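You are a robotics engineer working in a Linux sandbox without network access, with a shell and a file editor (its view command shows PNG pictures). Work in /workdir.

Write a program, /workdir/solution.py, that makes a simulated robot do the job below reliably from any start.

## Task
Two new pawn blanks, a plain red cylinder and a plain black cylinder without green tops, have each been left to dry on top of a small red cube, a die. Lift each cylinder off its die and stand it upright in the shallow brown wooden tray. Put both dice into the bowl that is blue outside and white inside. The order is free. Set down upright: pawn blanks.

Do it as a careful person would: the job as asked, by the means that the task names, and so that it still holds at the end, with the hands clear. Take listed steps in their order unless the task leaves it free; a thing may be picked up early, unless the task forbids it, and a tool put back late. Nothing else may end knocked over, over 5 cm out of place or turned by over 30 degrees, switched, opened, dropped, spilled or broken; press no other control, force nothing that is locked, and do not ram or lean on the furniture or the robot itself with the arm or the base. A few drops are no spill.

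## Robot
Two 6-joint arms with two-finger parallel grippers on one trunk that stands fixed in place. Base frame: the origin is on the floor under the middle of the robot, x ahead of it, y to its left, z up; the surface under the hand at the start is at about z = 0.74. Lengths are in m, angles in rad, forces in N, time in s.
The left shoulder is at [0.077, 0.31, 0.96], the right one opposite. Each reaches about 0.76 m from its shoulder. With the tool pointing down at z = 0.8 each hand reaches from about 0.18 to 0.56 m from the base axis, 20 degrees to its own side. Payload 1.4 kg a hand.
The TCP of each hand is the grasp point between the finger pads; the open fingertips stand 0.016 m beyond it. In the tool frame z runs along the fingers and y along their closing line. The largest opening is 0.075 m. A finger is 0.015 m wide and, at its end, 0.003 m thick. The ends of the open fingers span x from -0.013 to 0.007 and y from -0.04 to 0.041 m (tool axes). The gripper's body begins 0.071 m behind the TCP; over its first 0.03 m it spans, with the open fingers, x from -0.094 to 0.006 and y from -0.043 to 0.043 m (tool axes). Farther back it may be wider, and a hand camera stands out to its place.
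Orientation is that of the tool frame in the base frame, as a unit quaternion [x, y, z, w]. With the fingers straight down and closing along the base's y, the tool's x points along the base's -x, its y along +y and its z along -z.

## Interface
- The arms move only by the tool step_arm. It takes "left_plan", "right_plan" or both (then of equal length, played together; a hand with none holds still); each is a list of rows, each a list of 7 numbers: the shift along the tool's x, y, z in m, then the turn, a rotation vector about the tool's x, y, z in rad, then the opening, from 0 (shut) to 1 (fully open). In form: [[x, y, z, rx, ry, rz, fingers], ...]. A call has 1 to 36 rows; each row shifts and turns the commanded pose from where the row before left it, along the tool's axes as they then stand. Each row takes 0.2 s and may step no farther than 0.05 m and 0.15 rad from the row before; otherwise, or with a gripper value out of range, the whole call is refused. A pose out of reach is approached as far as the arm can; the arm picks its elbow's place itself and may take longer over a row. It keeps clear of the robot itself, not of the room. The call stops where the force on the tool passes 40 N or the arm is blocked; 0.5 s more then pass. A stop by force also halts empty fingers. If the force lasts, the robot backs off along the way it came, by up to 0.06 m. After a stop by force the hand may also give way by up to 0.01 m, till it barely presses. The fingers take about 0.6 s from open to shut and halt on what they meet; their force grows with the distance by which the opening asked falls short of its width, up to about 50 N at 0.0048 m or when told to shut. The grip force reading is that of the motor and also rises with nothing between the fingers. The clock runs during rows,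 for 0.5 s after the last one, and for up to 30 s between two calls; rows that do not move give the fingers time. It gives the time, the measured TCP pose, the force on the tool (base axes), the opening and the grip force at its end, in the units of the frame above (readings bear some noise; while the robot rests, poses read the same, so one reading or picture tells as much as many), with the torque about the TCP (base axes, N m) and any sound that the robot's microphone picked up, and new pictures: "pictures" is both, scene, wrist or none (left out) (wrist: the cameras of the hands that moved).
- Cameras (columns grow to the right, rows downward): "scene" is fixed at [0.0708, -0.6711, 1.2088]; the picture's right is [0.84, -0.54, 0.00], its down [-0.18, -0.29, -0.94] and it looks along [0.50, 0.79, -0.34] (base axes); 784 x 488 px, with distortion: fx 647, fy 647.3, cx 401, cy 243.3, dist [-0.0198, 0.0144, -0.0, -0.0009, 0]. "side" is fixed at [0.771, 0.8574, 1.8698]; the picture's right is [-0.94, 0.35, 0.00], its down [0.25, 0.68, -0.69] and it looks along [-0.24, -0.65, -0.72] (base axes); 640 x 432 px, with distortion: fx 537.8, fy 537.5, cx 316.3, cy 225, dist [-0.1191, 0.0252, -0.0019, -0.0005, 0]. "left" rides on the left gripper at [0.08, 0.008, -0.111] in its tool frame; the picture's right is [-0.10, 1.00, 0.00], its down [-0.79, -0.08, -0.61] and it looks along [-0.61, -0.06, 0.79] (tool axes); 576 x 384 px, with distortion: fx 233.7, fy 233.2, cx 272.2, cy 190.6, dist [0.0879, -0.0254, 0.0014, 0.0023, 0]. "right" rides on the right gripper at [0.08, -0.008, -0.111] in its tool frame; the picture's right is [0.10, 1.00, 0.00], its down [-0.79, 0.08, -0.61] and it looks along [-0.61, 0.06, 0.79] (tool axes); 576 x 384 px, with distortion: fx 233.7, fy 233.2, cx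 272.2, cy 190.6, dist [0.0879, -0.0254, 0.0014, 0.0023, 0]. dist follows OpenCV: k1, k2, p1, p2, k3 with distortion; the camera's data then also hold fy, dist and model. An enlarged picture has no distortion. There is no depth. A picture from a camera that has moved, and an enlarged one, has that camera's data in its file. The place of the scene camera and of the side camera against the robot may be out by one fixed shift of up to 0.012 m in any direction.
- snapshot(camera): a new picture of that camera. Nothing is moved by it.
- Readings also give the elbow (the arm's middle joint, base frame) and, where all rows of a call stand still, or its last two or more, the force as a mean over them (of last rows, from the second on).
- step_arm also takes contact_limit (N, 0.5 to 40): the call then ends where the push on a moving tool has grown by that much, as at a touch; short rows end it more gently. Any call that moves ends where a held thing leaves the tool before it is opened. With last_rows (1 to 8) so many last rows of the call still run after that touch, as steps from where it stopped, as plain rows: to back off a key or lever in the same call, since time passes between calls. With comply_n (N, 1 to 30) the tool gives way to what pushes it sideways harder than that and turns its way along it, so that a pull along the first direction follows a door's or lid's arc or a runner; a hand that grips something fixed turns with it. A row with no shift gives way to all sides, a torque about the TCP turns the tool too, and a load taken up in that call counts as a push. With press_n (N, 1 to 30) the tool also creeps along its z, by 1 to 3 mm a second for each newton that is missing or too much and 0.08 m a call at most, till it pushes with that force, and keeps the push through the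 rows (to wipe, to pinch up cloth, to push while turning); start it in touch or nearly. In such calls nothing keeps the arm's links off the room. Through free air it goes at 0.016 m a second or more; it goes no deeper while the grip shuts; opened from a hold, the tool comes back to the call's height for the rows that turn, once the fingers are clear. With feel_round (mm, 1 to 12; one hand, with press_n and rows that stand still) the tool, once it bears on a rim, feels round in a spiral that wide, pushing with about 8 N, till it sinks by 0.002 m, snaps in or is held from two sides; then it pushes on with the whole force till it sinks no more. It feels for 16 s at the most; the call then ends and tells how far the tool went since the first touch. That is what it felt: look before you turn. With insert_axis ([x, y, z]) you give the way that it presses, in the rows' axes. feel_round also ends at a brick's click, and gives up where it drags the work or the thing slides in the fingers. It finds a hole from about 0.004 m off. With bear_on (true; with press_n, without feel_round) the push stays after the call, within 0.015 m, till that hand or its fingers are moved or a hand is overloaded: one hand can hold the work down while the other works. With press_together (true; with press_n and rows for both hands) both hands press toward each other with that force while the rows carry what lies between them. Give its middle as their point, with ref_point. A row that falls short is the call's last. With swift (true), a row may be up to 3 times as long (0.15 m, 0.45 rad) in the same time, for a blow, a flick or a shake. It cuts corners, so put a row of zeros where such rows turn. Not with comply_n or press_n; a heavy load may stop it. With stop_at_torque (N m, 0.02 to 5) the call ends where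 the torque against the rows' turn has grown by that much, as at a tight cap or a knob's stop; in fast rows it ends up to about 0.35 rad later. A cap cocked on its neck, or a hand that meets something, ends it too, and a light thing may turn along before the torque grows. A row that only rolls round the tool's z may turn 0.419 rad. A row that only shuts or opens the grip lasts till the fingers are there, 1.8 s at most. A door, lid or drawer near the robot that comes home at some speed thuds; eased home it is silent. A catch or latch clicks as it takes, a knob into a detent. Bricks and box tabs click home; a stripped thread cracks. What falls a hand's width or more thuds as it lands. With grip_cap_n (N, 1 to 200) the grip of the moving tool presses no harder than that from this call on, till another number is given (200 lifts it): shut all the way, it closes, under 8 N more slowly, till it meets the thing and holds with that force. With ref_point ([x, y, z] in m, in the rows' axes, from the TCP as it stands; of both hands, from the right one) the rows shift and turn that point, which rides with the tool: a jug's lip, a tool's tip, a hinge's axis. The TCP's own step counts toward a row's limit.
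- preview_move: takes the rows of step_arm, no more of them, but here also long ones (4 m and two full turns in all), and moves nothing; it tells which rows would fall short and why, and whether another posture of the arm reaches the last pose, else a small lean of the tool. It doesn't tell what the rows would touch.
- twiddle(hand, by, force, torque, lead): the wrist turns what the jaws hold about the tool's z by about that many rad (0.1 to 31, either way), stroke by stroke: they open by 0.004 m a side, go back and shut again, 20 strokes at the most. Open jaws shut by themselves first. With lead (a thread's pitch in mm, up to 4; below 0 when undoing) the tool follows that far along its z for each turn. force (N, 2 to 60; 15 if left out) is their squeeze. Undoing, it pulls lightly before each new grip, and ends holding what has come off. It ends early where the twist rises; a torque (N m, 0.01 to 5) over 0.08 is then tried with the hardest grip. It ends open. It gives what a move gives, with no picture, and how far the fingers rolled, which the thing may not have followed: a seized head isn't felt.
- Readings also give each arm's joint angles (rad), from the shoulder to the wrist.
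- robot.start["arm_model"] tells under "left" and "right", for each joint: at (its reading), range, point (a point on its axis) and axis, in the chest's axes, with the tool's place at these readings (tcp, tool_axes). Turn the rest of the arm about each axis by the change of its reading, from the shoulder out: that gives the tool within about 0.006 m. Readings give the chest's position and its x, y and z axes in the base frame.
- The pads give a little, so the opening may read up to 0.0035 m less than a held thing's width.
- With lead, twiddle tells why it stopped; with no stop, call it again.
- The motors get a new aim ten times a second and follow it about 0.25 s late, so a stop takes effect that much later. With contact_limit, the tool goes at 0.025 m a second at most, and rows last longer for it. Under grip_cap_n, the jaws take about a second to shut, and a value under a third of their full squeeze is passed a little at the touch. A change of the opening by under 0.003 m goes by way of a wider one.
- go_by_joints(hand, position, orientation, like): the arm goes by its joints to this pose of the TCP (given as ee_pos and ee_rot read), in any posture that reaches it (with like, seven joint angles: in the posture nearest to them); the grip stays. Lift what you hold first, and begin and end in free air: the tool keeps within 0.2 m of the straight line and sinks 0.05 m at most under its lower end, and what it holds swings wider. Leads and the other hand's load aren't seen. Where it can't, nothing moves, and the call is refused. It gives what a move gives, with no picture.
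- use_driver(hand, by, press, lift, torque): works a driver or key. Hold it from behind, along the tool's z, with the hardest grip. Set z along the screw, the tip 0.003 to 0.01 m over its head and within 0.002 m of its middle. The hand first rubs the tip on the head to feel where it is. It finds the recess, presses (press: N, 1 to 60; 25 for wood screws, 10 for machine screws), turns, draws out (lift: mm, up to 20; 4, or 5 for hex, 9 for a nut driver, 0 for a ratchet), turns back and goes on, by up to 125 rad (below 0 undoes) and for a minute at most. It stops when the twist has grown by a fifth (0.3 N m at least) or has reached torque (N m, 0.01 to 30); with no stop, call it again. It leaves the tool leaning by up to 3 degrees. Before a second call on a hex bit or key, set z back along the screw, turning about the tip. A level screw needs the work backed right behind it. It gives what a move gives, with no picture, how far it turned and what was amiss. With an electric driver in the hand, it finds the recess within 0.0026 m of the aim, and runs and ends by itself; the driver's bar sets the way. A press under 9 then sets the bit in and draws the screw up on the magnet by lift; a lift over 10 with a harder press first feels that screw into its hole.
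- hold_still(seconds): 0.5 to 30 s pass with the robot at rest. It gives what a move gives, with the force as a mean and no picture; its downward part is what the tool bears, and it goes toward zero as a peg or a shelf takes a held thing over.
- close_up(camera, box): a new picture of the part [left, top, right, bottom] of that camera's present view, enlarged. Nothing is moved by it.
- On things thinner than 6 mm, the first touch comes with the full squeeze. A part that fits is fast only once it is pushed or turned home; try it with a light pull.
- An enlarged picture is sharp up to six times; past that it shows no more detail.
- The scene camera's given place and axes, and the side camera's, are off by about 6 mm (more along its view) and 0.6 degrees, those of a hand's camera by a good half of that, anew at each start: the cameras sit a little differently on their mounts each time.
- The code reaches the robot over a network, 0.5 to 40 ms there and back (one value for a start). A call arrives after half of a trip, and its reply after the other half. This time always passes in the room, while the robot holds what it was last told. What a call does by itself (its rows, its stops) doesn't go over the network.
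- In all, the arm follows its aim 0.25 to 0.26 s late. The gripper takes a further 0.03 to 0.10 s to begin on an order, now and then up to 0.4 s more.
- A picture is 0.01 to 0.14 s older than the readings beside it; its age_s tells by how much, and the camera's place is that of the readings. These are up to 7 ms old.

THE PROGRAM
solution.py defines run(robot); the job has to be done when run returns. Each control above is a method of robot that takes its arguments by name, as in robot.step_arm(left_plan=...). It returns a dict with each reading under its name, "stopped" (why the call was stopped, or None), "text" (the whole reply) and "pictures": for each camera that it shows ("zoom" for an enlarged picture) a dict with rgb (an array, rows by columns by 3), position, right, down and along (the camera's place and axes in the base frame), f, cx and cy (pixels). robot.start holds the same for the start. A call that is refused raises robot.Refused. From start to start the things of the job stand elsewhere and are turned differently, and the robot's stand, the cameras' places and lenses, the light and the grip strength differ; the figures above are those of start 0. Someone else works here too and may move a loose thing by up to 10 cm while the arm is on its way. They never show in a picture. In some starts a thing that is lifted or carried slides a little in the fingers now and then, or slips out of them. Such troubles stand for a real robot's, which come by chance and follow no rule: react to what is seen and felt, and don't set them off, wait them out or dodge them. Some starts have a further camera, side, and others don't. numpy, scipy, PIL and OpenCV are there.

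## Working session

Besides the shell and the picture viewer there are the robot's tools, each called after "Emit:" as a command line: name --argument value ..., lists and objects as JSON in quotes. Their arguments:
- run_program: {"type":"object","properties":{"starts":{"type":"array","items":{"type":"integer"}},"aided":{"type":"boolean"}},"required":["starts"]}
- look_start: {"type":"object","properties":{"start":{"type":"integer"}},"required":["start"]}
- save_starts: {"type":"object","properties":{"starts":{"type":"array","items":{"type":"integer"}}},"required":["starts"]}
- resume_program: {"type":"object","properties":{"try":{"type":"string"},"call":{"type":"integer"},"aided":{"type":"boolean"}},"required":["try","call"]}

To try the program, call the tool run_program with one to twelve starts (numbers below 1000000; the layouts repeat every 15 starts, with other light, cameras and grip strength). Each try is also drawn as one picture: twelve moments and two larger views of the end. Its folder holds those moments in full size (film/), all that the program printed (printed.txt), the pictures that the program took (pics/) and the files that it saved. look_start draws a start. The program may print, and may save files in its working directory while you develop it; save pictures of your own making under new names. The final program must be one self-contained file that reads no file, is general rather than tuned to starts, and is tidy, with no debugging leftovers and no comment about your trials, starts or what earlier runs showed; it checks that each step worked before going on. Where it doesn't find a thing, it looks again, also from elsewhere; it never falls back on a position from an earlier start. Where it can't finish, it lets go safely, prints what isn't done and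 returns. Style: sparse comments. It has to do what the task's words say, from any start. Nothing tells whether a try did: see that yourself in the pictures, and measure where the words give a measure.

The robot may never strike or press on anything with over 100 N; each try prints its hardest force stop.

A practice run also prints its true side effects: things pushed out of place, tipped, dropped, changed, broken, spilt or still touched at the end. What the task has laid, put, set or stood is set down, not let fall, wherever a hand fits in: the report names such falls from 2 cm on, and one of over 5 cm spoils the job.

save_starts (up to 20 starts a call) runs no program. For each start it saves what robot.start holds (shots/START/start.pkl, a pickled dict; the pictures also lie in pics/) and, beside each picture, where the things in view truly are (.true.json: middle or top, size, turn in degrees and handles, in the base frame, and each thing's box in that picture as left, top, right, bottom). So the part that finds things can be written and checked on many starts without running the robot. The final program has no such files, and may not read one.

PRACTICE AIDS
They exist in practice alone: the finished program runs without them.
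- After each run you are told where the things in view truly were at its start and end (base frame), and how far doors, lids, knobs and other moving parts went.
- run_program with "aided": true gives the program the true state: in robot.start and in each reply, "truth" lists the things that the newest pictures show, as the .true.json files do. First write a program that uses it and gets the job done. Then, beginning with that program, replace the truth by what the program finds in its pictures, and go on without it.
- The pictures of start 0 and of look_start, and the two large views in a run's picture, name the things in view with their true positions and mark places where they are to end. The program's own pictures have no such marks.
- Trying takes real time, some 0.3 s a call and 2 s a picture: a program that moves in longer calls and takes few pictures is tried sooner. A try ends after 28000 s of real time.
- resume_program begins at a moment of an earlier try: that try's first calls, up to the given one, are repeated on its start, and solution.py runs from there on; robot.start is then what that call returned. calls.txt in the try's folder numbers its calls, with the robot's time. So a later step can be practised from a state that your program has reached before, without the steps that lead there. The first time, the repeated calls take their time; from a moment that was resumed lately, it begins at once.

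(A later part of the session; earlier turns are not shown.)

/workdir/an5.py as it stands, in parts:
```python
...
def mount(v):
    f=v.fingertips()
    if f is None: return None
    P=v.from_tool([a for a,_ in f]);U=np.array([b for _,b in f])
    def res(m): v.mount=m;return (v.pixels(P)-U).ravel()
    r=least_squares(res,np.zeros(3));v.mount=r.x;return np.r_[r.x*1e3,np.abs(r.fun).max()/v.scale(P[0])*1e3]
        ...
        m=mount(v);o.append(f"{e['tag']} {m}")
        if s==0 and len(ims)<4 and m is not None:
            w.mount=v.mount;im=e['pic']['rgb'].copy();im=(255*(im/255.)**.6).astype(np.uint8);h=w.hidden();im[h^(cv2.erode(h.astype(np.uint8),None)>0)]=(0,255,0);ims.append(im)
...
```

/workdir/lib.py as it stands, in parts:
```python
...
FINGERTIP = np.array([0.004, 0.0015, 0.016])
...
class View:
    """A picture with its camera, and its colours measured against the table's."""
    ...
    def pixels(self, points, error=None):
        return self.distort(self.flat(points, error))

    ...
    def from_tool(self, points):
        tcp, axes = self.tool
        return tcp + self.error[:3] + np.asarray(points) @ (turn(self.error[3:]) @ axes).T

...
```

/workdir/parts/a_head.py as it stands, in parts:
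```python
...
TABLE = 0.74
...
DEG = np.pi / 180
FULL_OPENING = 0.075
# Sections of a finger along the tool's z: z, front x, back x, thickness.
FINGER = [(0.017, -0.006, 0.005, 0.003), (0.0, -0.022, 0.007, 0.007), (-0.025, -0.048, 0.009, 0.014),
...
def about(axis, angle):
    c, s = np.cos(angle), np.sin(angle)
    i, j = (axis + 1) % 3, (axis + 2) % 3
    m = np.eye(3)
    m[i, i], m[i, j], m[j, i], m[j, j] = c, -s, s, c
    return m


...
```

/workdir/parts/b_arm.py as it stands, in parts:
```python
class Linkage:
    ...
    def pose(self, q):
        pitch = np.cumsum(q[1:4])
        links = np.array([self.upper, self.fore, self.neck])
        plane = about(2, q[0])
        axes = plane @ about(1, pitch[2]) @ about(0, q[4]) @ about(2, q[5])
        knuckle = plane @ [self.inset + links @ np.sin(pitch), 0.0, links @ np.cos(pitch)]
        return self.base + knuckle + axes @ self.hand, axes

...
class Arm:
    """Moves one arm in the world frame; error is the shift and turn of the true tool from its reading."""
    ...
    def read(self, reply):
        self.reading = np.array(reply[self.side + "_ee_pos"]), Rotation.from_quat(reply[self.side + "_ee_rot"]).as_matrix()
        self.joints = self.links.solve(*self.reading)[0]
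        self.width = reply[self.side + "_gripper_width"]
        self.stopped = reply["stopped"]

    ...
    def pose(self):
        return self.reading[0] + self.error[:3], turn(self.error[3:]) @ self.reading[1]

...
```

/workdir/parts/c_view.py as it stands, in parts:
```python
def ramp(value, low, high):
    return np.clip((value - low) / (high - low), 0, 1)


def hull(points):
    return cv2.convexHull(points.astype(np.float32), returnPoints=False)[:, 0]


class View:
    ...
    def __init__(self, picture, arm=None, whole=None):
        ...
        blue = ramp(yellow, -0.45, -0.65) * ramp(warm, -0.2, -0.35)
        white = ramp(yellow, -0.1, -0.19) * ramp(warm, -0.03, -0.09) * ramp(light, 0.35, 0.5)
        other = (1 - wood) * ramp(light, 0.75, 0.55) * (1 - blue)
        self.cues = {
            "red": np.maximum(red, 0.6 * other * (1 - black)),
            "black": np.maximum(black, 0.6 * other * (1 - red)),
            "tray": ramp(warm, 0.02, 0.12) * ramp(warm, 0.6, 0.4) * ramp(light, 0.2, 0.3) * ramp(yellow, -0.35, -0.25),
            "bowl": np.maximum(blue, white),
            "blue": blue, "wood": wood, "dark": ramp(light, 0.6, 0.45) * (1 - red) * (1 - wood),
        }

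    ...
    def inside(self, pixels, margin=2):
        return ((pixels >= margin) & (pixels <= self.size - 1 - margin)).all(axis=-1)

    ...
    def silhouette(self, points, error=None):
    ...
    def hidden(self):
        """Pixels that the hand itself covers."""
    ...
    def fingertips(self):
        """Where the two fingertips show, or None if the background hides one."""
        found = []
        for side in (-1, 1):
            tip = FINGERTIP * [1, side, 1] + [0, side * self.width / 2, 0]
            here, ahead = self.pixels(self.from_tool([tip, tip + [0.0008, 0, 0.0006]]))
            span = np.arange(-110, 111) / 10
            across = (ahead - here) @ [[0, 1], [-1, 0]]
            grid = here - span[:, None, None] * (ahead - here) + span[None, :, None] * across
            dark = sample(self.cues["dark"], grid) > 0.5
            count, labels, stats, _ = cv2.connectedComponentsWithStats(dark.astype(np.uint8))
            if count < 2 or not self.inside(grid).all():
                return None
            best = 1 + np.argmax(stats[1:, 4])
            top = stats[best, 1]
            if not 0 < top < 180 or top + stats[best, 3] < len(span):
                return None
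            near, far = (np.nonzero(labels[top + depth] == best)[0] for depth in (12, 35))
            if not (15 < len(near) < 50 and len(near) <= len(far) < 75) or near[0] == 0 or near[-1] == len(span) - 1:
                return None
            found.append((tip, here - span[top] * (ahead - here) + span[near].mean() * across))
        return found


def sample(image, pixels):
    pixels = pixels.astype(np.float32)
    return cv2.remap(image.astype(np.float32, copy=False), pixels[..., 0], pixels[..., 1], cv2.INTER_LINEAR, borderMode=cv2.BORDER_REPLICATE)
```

View /workdir/v/a.png

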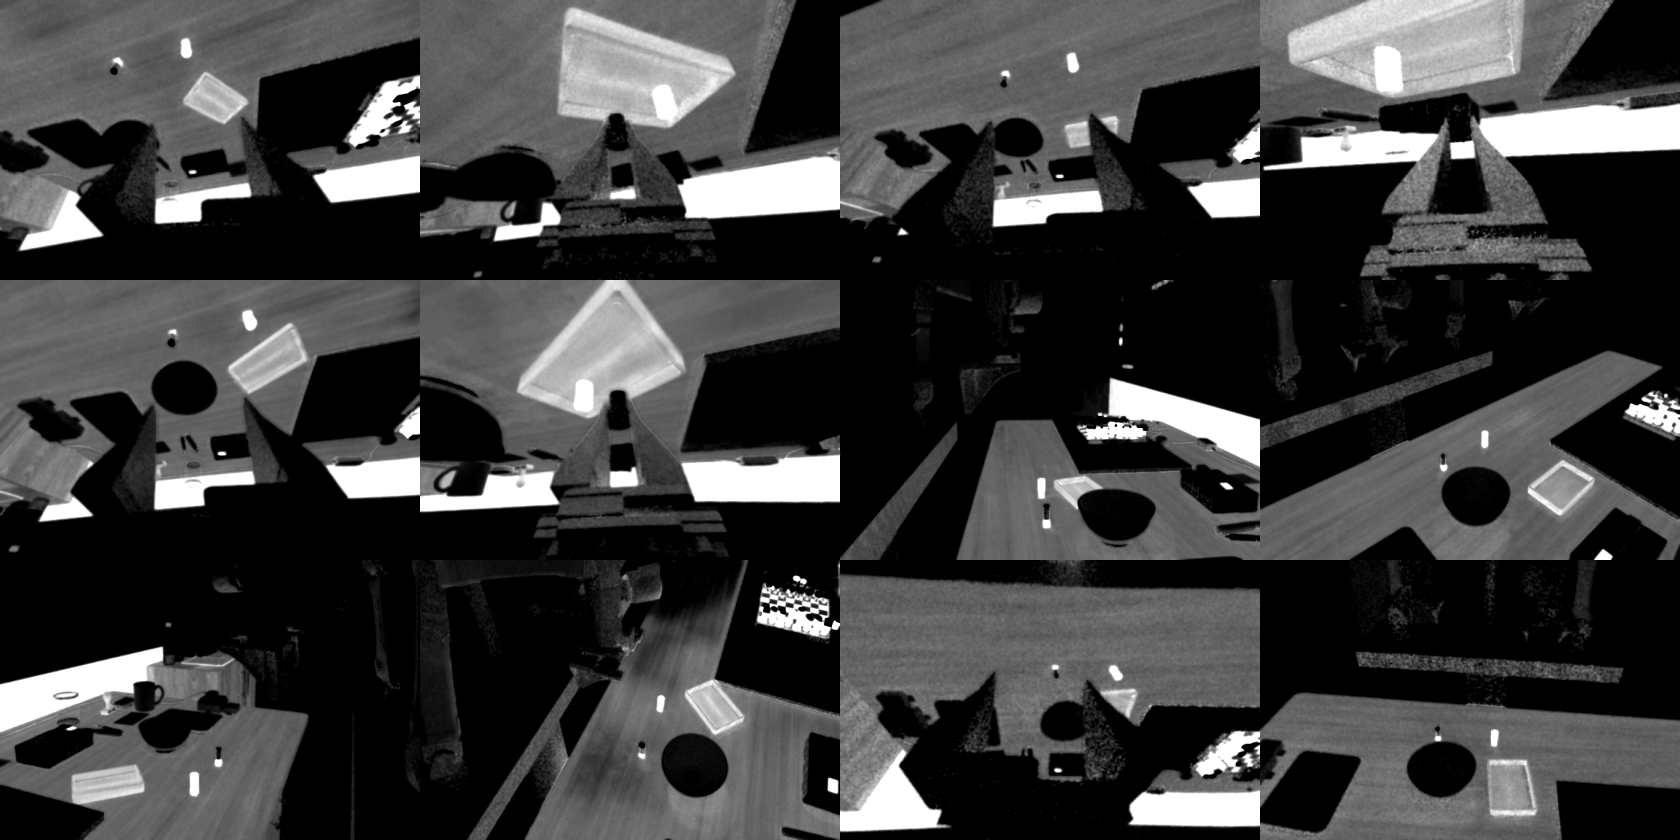

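```bash
cd /workdir && python3 - <<'E'
s=open('parts/c_view.py').read()
s=s.replace('''            dark = sample(self.cues["dark"], grid) > 0.5
''','''            light = sample(self.rgb.max(axis=2), grid)
            dim, bright = np.percentile(light, [2, 60])
            dark = light < (dim + bright) / 2
''').replace('''"blue": blue, "wood": wood, "dark": ramp(light, 0.6, 0.45) * (1 - red) * (1 - wood),''','''"blue": blue, "wood": wood,''')
open('parts/c_view.py','w').write(s)
s=open('an5.py').read()
s=s.replace("if s==0 and len(ims)<4 and m is not None","if s==6 and len(ims)<4 and m is not None")
open('an5.py','w').write(s)
E
cat parts/a_head.py parts/b_arm.py parts/c_view.py > lib.py; python3 an5.py
```

```text
0 left tips [ 0.46  1.34 -1.47  0.16] survey None cyl_at [-0.76  0.9  -1.56  0.05] cyl_at [-0.27  0.63 -1.9   0.11]
0 right tips [-4.21  3.21  1.33  0.13] survey [-7.96  2.36  5.23  1.13] die_at [-4.71  3.57  1.12  0.08] die_at [-4.56  3.7   0.57  0.13] survey None
6 left tips [-9.69 -2.15 10.76  0.06] survey [-9.88 -2.22 10.93  0.04] cyl_at None cyl_at None
6 right tips [ 0.93  5.77 -1.88  0.02] survey None die_at None die_at None survey [ 0.51  5.83 -2.07  0.08]
10 left tips [-2.52  0.11  2.96  0.26] survey [-2.61  0.34  3.3   0.25] cyl_at [-3.2   0.2   3.38  0.1 ] cyl_at None
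10 right tips [-0.36 -3.02  1.02  0.06] survey None die_at None die_at None survey [-0.48 -3.12  2.28  0.06]
0
[-2.35 -0.01  0.99  0.18] [3.05 2.47 3.39 0.38] [ 5.23  6.06 11.17  2.48] [-9.81 -5.11 -9.93  0.01]
```

```bash
cd /workdir && cat > an6.py <<'E'
import pickle,numpy as np,cv2
from lib import *
from types import SimpleNamespace as NS
from PIL import Image
ims=[]
for s,ii in ((6,(0,4,10,17)),(10,(1,10,17,23))):
    L=pickle.load(open(f'runs/004_start{s}/log.pkl','rb'));row=[]
    for i in ii:
        e=L[i];A=NS(reading=e['read'],width=e['width'],error=np.zeros(6),mount=np.zeros(3))
        w=View(e['pic'],A);self=View(e['zoom'],A,w)
        for side in(-1,1):
            tip = FINGERTIP * [1, side, 1] + [0, side * self.width / 2, 0]
            here, ahead = self.pixels(self.from_tool([tip, tip + [0.0008, 0, 0.0006]]))
            span = np.arange(-110, 111) / 10
            across = (ahead - here) @ [[0, 1], [-1, 0]]
            grid = here - span[:, None, None] * (ahead - here) + span[None, :, None] * across
            row.append(sample(self.rgb,grid).astype(np.uint8))
    ims.append(np.hstack(row))
Image.fromarray(np.vstack(ims)).save('v/a.png')
E
python3 an6.py
```

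```text
(no output)
```

View /workdir/v/a.png

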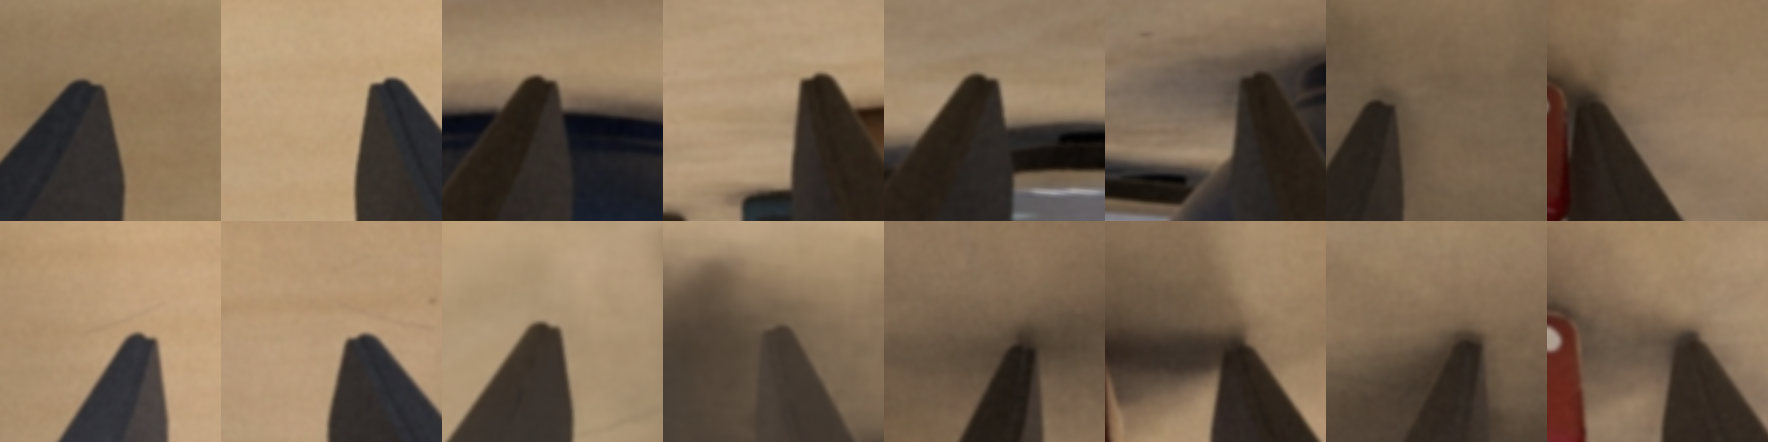

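Emit:
save_starts --starts '[20,21,22,23,24,25,26,27,28,29,30,31,32,33,34,35,36,37,38,39]'

```text
shots/20: start.pkl, pics/000_scene.true.json, pics/000_right.true.json, pics/000_left.true.json, pics/000_side.true.json
shots/21: start.pkl, pics/000_scene.true.json, pics/000_right.true.json, pics/000_left.true.json, pics/000_side.true.json
shots/22: start.pkl, pics/000_scene.true.json, pics/000_right.true.json, pics/000_left.true.json, pics/000_side.true.json
shots/23: start.pkl, pics/000_scene.true.json, pics/000_right.true.json, pics/000_left.true.json, pics/000_side.true.json
shots/24: start.pkl, pics/000_scene.true.json, pics/000_right.true.json, pics/000_left.true.json, pics/000_side.true.json
shots/25: start.pkl, pics/000_scene.true.json, pics/000_right.true.json, pics/000_left.true.json, pics/000_side.true.json
shots/26: start.pkl, pics/000_scene.true.json, pics/000_right.true.json, pics/000_left.true.json, pics/000_side.true.json
shots/27: start.pkl, pics/000_scene.true.json, pics/000_right.true.json, pics/000_left.true.json, pics/000_side.true.json
shots/28: start.pkl, pics/000_scene.true.json, pics/000_right.true.json, pics/000_left.true.json, pics/000_side.true.json
shots/29: start.pkl, pics/000_scene.true.json, pics/000_right.true.json, pics/000_left.true.json, pics/000_side.true.json
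shots/30: start.pkl, pics/000_scene.true.json, pics/000_right.true.json, pics/000_left.true.json, pics/000_side.true.json
shots/31: start.pkl, pics/000_scene.true.json, pics/000_right.true.json, pics/000_left.true.json, pics/000_side.true.json
shots/32: start.pkl, pics/000_scene.true.json, pics/000_right.true.json, pics/000_left.true.json, pics/000_side.true.json
shots/33: start.pkl, pics/000_scene.true.json, pics/000_right.true.json, pics/000_left.true.json, pics/000_side.true.json
shots/34: start.pkl, pics/000_scene.true.json, pics/000_right.true.json, pics/000_left.true.json, pics/000_side.true.json
shots/35: start.pkl, pics/000_scene.true.json, pics/000_right.true.json, pics/000_left.true.json, pics/000_side.true.json
shots/36: start.pkl, pics/000_scene.true.json, pics/000_right.true.json, pics/000_left.true.json, pics/000_side.true.json
shots/37: start.pkl, pics/000_scene.true.json, pics/000_right.true.json, pics/000_left.true.json, pics/000_side.true.json
shots/38: start.pkl, pics/000_scene.true.json, pics/000_right.true.json, pics/000_left.true.json, pics/000_side.true.json
shots/39: start.pkl, pics/000_scene.true.json, pics/000_right.true.json, pics/000_left.true.json, pics/000_side.true.json
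```

```bash
cd /workdir && cat > parts/d_fit.py <<'E'

def rings(profile, count=48):
    angles = np.linspace(0, 2 * np.pi, count, endpoint=False)
    return np.array([(r * np.cos(a), r * np.sin(a), z) for r, z in profile for a in angles])


def rounded_box(half, radius):
    ball = rings([(radius * np.cos(a), radius * np.sin(a)) for a in np.array([-90, -55, -20, 20, 55, 90]) * DEG], 12)
    ball = ball @ about(2, 15 * DEG)
    return ball + np.sign(ball.round(9)) * (np.array(half) - radius)


DIE_POINTS = rounded_box([DIE / 2] * 3, 0.0017)
PAWN_POINTS = rings([(PAWN_RADIUS, -PAWN_LENGTH / 2), (PAWN_RADIUS, PAWN_LENGTH / 2)])
TRAY_POINTS = rounded_box([*TRAY_HALF, TRAY_HEIGHT / 2], 0.003) + [0, 0, TRAY_HEIGHT / 2]
BOWL_POINTS = rings(BOWL_OUTSIDE)


class Thing:
    """kind: tray, bowl, die, or a pawn that is stacked, standing or lying; pose: x, y, yaw; base: what it rests on."""

    def __init__(self, kind, pose, colour="red", base=TABLE):
        self.kind, self.colour, self.base = kind, colour, base
        self.pose = np.array(pose, float)
        self.small = kind not in ("tray", "bowl")

    @property
    def foot(self):
        return np.array([self.pose[0], self.pose[1], self.base])

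    def parts(self):
        """Convex parts in the thing's own frame, each with the colour cue that shows it."""
        die = (DIE_POINTS + [0, 0, DIE / 2], "red")
        return {
            "tray": [(TRAY_POINTS, "tray")],
            "bowl": [(BOWL_POINTS, "bowl")],
            "die": [die],
            "stacked": [(PAWN_POINTS + [0, 0, DIE + PAWN_LENGTH / 2], self.colour), die],
            "standing": [(PAWN_POINTS + [0, 0, PAWN_LENGTH / 2], self.colour)],
            "lying": [(PAWN_POINTS[:, ::-1] + [0, 0, PAWN_RADIUS], self.colour)],
        }[self.kind]

    def placed(self, points, pose=None):
        x, y, yaw = self.pose if pose is None else pose
        return points @ about(2, yaw).T + [x, y, self.base]

    def points(self):
        return self.placed(np.vstack([points for points, _ in self.parts()]))


def outline(view, points, world, error, count):
    """Evenly spread points on a convex part's silhouette, with their pixels and outward normals."""
    flat = view.flat(world, error)
    order = hull(flat)
    after = np.roll(order, -1)
    lengths = np.linalg.norm(flat[after] - flat[order], axis=1) + 1e-12
    ends = np.cumsum(lengths)
    along = (np.arange(count) + 0.5) / count * ends[-1]
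    edge = np.searchsorted(ends, along)
    share = (1 - (ends[edge] - along) / lengths[edge])[:, None]
    first, second = order[edge], after[edge]
    spots = world[first] + share * (world[second] - world[first])
    pixels = view.pixels(spots, error)
    tangents = view.pixels(spots + 0.01 * (world[second] - world[first]), error) - pixels
    normals = tangents[:, ::-1] * [1, -1] / (np.linalg.norm(tangents, axis=1, keepdims=True) + 1e-12)
    normals *= np.sign(((pixels - pixels.mean(axis=0)) * normals).sum(axis=1, keepdims=True))
    return points[first] + share * (points[second] - points[first]), pixels, normals


def edge_offsets(view, cue, pixels, normals, reach):
    """How far out along each normal the cue ends, and how clearly."""
    steps = np.arange(-int(reach) - 4, int(reach) + 4.1, 0.5)
    line = pixels[:, None] + steps[None, :, None] * normals[:, None]
    shown = sample(view.cues[cue], line)
    drop = (shown[:, :-12] + shown[:, 2:-10] + shown[:, 4:-8] - shown[:, 8:-4] - shown[:, 10:-2] - shown[:, 12:]) / 3
    steps = steps[6:-6]
    best = np.argmax(drop * (1 - 0.45 * (steps / (reach + 1)) ** 2), axis=1)
    colours = np.sqrt(sample(view.rgb, line))
    change = np.linalg.norm(colours[:, 8:-4] - colours[:, 4:-8], axis=2)
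    change *= np.abs(np.arange(len(steps)) - best[:, None]) <= 4
    change = np.maximum(change - 0.6 * change.max(axis=1, keepdims=True), 0) + 1e-9 * (steps == steps[best][:, None])
    return change @ steps / change.sum(axis=1), drop[np.arange(len(best)), best]


def fit(view, parts, place, start, prior, reach, hidden, slop):
    """Fit place(points, x) to the edges; x ends with the arm's error. Returns x, its covariance and the share of edges met."""
    x, stiffness = start.copy(), np.linalg.inv(prior)
    scale = view.scale(place(parts[0][0], x).mean(axis=0))
    noise = np.hypot(0.4, slop * scale)
    covariance, met = prior, 0.0
    for wide in [w for w in reach * 0.72 ** np.arange(12) if w > 2 + noise] + [2 + noise] * 3:
        found, covered, total = [], hidden, 0
        for points, cue in parts:
            world = place(points, x)
            spots, pixels, normals = outline(view, points, world, x[-6:], 90)
            free = view.inside(pixels, 4)
            for shift in (-2, 2.5):
                free &= sample(covered, pixels + shift * normals[:, :])[:, 0] < 0.3 if False else True
            near = np.clip(pixels + 1.5 * normals, 0, view.size - 1).round().astype(int)
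            free &= ~covered[near[:, 1], near[:, 0]]
            if len(parts) > 1 and not found:
                behind = view.silhouette(place(parts[1][0], x), x[-6:])[near[:, 1], near[:, 0]]
                free &= ~(behind & (cue == parts[1][1]))
                covered = hidden | view.silhouette(world, x[-6:])
            offsets, clear = edge_offsets(view, cue, pixels, normals, wide)
            keep = free & (clear > 0.22)
            total += free.sum()
            found.append((spots[keep], pixels[keep] + offsets[keep, None] * normals[keep], normals[keep]))
        spots, edges, normals = (np.vstack(column) for column in zip(*found))
        if len(spots) < 10:
            return start, prior, 0.0

        def misses(x):
            return ((view.pixels(place(spots, x), x[-6:]) - edges) * normals).sum(axis=1)

        miss = misses(x)
        slope = np.stack([(misses(x + 1e-5 * unit) - miss) / 1e-5 for unit in np.eye(len(x))], 1)
        step, spread = np.zeros(len(x)), max(noise, wide / 3 - 0.3)
        for _ in range(3):
            weights = 1 / (1 + ((miss + slope @ step) / (1.5 * spread)) ** 2) / (6 * spread**2)
            covariance = np.linalg.inv(stiffness + slope.T @ (weights[:, None] * slope))
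            step = covariance @ (stiffness @ (start - x) - slope.T @ (weights * miss))
        x = x + step
        met = (np.abs(misses(x)) < 0.6 + 2 * noise).sum() / max(total, 45)
    return x, covariance, met

E
sed -i '/for shift in (-2, 2.5):/,+1d' parts/d_fit.py
python3 - <<'E'
s=open('/workdir/parts/a_head.py').read()
s=s.replace('FULL_OPENING = 0.075\n','''
DIE = 0.016
PAWN_RADIUS, PAWN_LENGTH = 0.009, 0.029
TRAY_HALF, TRAY_HEIGHT, TRAY_WALL, TRAY_FLOOR = np.array([0.075, 0.05]), 0.022, 0.007, 0.005
BOWL_OUTSIDE = [(0.036, 0.008), (0.052, 0.018), (0.064, 0.032), (0.0715, 0.048), (0.0745, 0.066), (0.0735, 0.068)]
BOWL_FLOOR = 0.008

FULL_OPENING = 0.075
''',1)
open('/workdir/parts/a_head.py','w').write(s)
E
cat parts/a_head.py parts/b_arm.py parts/c_view.py parts/d_fit.py > lib.py
cat > an7.py <<'E'
import pickle,numpy as np,cv2,sys,time
from lib import *
from an5 import mount
from types import SimpleNamespace as NS
from PIL import Image
np.set_printoptions(precision=1,suppress=True,linewidth=200,floatmode='fixed',sign=' ')
M=[]
for s in range(40):
    d=pickle.load(open(f'shots/{s}/start.pkl','rb'))
    for side in('left','right'):
        A=Arm(NS(start=d),side);M.append(mount(View(d['pictures'][side],A)))
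print(sum(m is None for m in M));M=np.array([m for m in M if m is not None and m[3]<.6]);print(len(M),M.mean(0),M.std(0),np.abs(M).max(0))
def draw(v,t,err):
    im=v.rgb.astype(np.uint8).copy()
    for p,_ in t.parts():
        _,px,_=outline(v,p,t.placed(p),err,120)
        for u in px:
            if v.inside(u): im[int(u[1]+.5),int(u[0]+.5)]=(0,255,0);im[int(u[1]+.5),int(u[0]+1.5)]=(0,255,0)
    return im
ims=[]
for s in (0,6,10):
    L=pickle.load(open(f'runs/004_start{s}/log.pkl','rb'));mt={};err={'left':np.zeros(6),'right':np.zeros(6)}
    T=[t for c in('scene','side','left') for t in __import__('json').load(open(f'shots/{s}/pics/000_{c}.true.json'))['things']]
    cy=sorted({tuple(t['centre']) for t in T if t['name']=='pawn blank'},key=lambda p:-p[1]);n={'cyl':0,'die':0}
    for i,e in enumerate(L):
        A=NS(reading=e['read'],width=e['width'],error=err[e['side']],mount=mt.get(e['side'],np.zeros(3)))
        if e['tag']=='end': continue
        w=View(e['pic'],A);v=View(e['zoom'],A,w) if 'zoom' in e else w
        tag=e['tag']
        if tag=='tips': mt[e['side']]=mount(v)[:3]/1e3;continue
        if tag[:3] in n and tag[4:] in('hover','at'):
            k=n[tag[:3]]//2;n[tag[:3]]+=1
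            t=Thing('stacked' if tag[:3]=='cyl' else 'die',[*cy[k][:2],0],['red','black'][k] if tag[:3]=='cyl' else 'red')
            if tag[:3]=='die':
                tt=min([x for x in e['truth'] if x['name']=='dice'],key=lambda x:np.linalg.norm(np.array(x['centre'])-cy[k]));t.pose[:]=*tt['centre'][:2],tt['yaw']*DEG
        elif tag in('tray_hover','survey'):
            tt=[x for x in e['truth'] if 'top' in x][0];t=Thing('tray',[*tt['top'][:2],tt['yaw']*DEG])
        elif tag=='bowl_hover':
            tt=[x for x in e['truth'] if x['name']=='bowl'][0];t=Thing('bowl',[*tt['centre'][:2],0])
        else: continue
        prior=np.diag(np.array([.0004,.0004,.3*DEG]+[.006]*3+[4*DEG]*3)**2);t0=time.time()
        x,c,met=fit(v,t.parts(),lambda p,x:t.placed(p,x[:3]),np.r_[t.pose,A.error],prior,50 if tag!='survey' else 25,v.hidden(),.0002 if t.small else .0007)
        t.pose=x[:3];sd=np.sqrt(np.diag(c))
        if met>.5 and tag!='survey': err[e['side']]=x[3:]
        print(s,f'{i:2d} {tag:11s}{e["side"]:6s} d',x[3:6]*1e3,'w',x[6:]/DEG,' sd',sd[3:6]*1e3,sd[6:]/DEG,f'met {met:.2f} {time.time()-t0:.2f}s')
        if s==0 and i in(3,10,6,12,16,17,19,2): ims.append(cv2.resize(draw(v,t,x[3:]),(480,320)))
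Image.fromarray(np.vstack([np.hstack(ims[:4]),np.hstack(ims[4:])])).save('v/a.png')
E
python3 an7.py
```

```text
2
75 [-2.7 -0.1  1.6  0.1] [ 2.8  2.2  2.9  0.1] [  9.8   6.1  11.2   0.4]
0  2 survey     left   d [-2.5 -0.5  2.5] w [ 3.4 -1.1  1.1]  sd [ 3.3  4.4  4.2] [ 0.7  0.8  0.6] met 1.00 0.02s
0  3 cyl_hover  left   d [-2.5  5.2 -0.4] w [ 2.5 -0.2  0.0]  sd [ 1.6  1.3  0.8] [ 0.7  0.8  2.1] met 0.73 0.03s
0  4 cyl_at     left   d [-2.7  5.2 -1.2] w [ 2.4 -0.4 -0.1]  sd [ 0.9  0.9  0.3] [ 1.1  1.3  2.6] met 0.76 0.03s
0  6 tray_hover left   d [-2.7  0.2 -2.4] w [ 2.7  0.9  1.4]  sd [ 1.7  1.0  0.6] [ 0.7  1.2  0.8] met 0.95 0.02s
0  9 cyl_hover  left   d [-2.0 10.0  1.4] w [ 3.9  0.0 -1.8]  sd [ 1.5  1.8  0.9] [ 0.9  0.7  1.9] met 0.77 0.03s
0 10 cyl_at     left   d [-0.2  5.6 -2.7] w [ 9.4  4.2 -0.9]  sd [ 0.7  0.8  0.4] [ 0.9  0.7  2.0] met 0.75 0.03s
0 12 tray_hover left   d [-2.2  1.7 -1.4] w [ 3.1  0.6  1.6]  sd [ 0.8  1.0  1.1] [ 0.6  0.8  0.5] met 0.95 0.02s
0 15 survey     right  d [-3.9 -3.9  9.6] w [ 0.1 -1.9  3.6]  sd [ 3.7  4.6  4.6] [ 0.9  0.7  0.6] met 0.99 0.02s
0 16 die_hover  right  d [-7.1  4.3 11.7] w [-2.4  2.4  0.4]  sd [ 3.4  2.0  1.2] [ 1.5  2.7  1.6] met 0.70 0.02s
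0 17 die_at     right  d [-12.3   4.2  10.5] w [-4.6  4.1 -5.0]  sd [ 1.9  1.0  1.8] [ 1.3  3.3  1.6] met 0.73 0.02s
0 19 bowl_hover right  d [-6.4  6.6  3.2] w [-2.4 -3.0 -3.5]  sd [ 1.0  2.4  1.4] [ 0.6  0.9  2.5] met 0.92 0.02s
0 22 die_hover  right  d [-11.8   4.0  12.4] w [-3.9 -2.1 -1.0]  sd [ 3.2  2.0  1.8] [ 1.3  2.8  1.5] met 0.84 0.02s
0 23 die_at     right  d [-11.4   2.1  11.6] w [-5.9  0.7 -6.8]  sd [ 1.2  1.1  2.0] [ 1.2  3.0  1.6] met 0.78 0.02s
0 25 bowl_hover right  d [-7.1  8.9  4.5] w [-2.6 -2.4 -2.8]  sd [ 1.1  3.3  1.8] [ 0.6  0.9  2.6] met 0.95 0.02s
0 28 survey     right  d [-12.4   7.3  13.5] w [-1.4 -2.5  2.2]  sd [ 3.7  4.6  4.6] [ 0.8  0.7  0.6] met 0.94 0.02s
6  2 survey     left   d [-6.1  0.0  1.7] w [-2.1 -0.6 -1.4]  sd [ 3.8  5.7  5.1] [ 0.8  0.6  0.7] met 0.92 0.02s
6  3 cyl_hover  left   d [-4.0 -1.8  4.6] w [ 0.1  0.4  0.1]  sd [ 2.1  1.3  0.3] [ 0.7  1.3  1.9] met 0.81 0.03s
6  4 cyl_at     left   d [-7.4 -0.8  5.6] w [ 3.2  2.8  3.8]  sd [ 0.8  0.6  0.6] [ 1.0  2.0  1.9] met 0.85 0.03s
6  6 tray_hover left   d [-15.4   2.6  -1.2] w [ 4.0  5.6  5.8]  sd [ 4.5  4.4  3.8] [ 2.0  3.8  2.6] met 0.28 0.02s
6  9 cyl_hover  left   d [-5.8  0.1  3.6] w [ 0.1  0.1  2.2]  sd [ 1.4  1.3  0.3] [ 0.7  0.9  2.2] met 0.84 0.03s
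6 10 cyl_at     left   d [-6.4  1.4  3.3] w [ 1.9  1.3  0.1]  sd [ 0.6  0.6  0.2] [ 0.6  0.7  2.2] met 0.94 0.03s
6 12 tray_hover left   d [-4.5  0.0  8.0] w [-0.0 -1.7 -2.2]  sd [ 1.1  1.0  0.9] [ 0.6  0.6  0.8] met 1.00 0.02s
6 15 survey     right  d [-3.2 -1.4 -1.1] w [-2.3  2.4  0.2]  sd [ 4.4  5.6  5.9] [ 1.1  0.8  0.9] met 0.96 0.02s
6 16 die_hover  right  d [-4.9 -8.8  0.4] w [-4.0  2.8 -0.2]  sd [ 3.5  2.6  1.5] [ 2.2  3.1  2.7] met 0.39 0.02s
6 17 die_at     right  d [-2.5 -8.1 -1.9] w [-2.8 -1.2 -0.0]  sd [ 1.9  1.2  1.8] [ 2.8  3.2  3.0] met 0.23 0.02s
6 19 bowl_hover right  d [ -3.4  -5.6 -10.6] w [-1.9  2.3 -1.3]  sd [ 1.5  2.4  1.2] [ 0.6  0.7  2.9] met 0.99 0.02s
6 22 die_hover  right  d [ -6.9 -10.0   1.7] w [-2.9  3.1  0.5]  sd [ 2.9  1.8  1.0] [ 1.5  2.6  1.6] met 0.82 0.03s
6 23 die_at     right  d [ -6.6 -11.7   0.8] w [-1.9  4.1  1.6]  sd [ 1.0  0.8  1.0] [ 1.4  2.3  1.8] met 0.79 0.02s
6 25 bowl_hover right  d [-2.0 -7.8 -7.3] w [-2.1  3.0  2.6]  sd [ 1.8  3.1  1.5] [ 0.6  0.7  2.6] met 1.00 0.02s
6 28 survey     right  d [-2.5 -7.7 -7.0] w [-1.7  2.1  0.8]  sd [ 4.5  5.7  5.9] [ 1.1  0.8  0.9] met 0.94 0.02s
10  2 survey     left   d [-4.9 -3.9  2.1] w [ 0.8  0.8  1.9]  sd [ 4.0  4.4  3.9] [ 0.7  0.8  0.6] met 0.94 0.02s
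10  3 cyl_hover  left   d [-6.7  1.4  1.8] w [-0.2  1.0  8.3]  sd [ 2.1  0.9  0.8] [ 0.5  1.1  1.7] met 0.84 0.04s
10  4 cyl_at     left   d [-5.5  2.7 -0.0] w [-0.5  1.2  9.8]  sd [ 1.2  0.6  0.3] [ 0.7  1.5  1.7] met 0.84 0.03s
10  6 tray_hover left   d [-3.4  0.3 -0.6] w [-0.9  1.3  1.1]  sd [ 1.6  1.6  0.8] [ 0.9  1.4  1.0] met 0.95 0.02s
10  9 cyl_hover  left   d [-3.5  7.2  1.4] w [ 1.4  2.8  1.4]  sd [ 1.5  1.4  0.7] [ 0.7  0.7  1.8] met 0.76 0.03s
10 10 cyl_at     left   d [-3.9  6.6 -1.8] w [ 1.3  2.7  1.9]  sd [ 0.7  0.7  0.3] [ 0.9  0.9  2.2] met 0.82 0.03s
10 12 tray_hover left   d [-2.5  0.9  0.0] w [-1.5  1.0  0.6]  sd [ 1.0  0.8  1.2] [ 0.5  1.1  0.5] met 0.95 0.02s
10 15 survey     right  d [-5.7 -6.1 -0.4] w [-0.3  0.6 -1.0]  sd [ 4.5  4.0  4.9] [ 0.6  0.7  0.6] met 0.95 0.01s
10 16 die_hover  right  d [ 1.5 -3.4  1.7] w [-1.2  0.8  0.8]  sd [ 3.1  4.1  3.2] [ 3.5  2.9  3.6] met 0.18 0.02s
10 17 die_at     right  d [ 1.8 -2.2 -1.9] w [-0.2  1.0  0.1]  sd [ 1.0  3.5  1.8] [ 3.9  2.6  3.8] met 0.20 0.02s
10 19 bowl_hover right  d [-5.5 -6.3 -7.7] w [-0.4 -0.3 -0.5]  sd [ 1.6  2.2  1.4] [ 0.8  0.8  2.8] met 0.95 0.02s
10 22 die_hover  right  d [-10.2  -9.9   2.0] w [-0.5  0.4 -0.1]  sd [ 2.3  1.8  1.4] [ 1.5  2.4  1.7] met 0.80 0.02s
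10 23 die_at     right  d [ -7.3 -11.3   0.5] w [-0.0  2.5  0.9]  sd [ 1.0  0.8  1.0] [ 1.4  2.0  2.0] met 0.78 0.02s
10 25 bowl_hover right  d [-4.0 -9.4 -6.4] w [-0.3 -0.2  1.2]  sd [ 2.2  3.0  1.6] [ 0.7  0.7  2.6] met 1.00 0.02s
10 28 survey     right  d [ -4.9 -12.6  -3.1] w [ 0.5  0.4 -0.6]  sd [ 4.5  3.8  4.6] [ 0.6  0.7  0.6] met 0.96 0.02s
```

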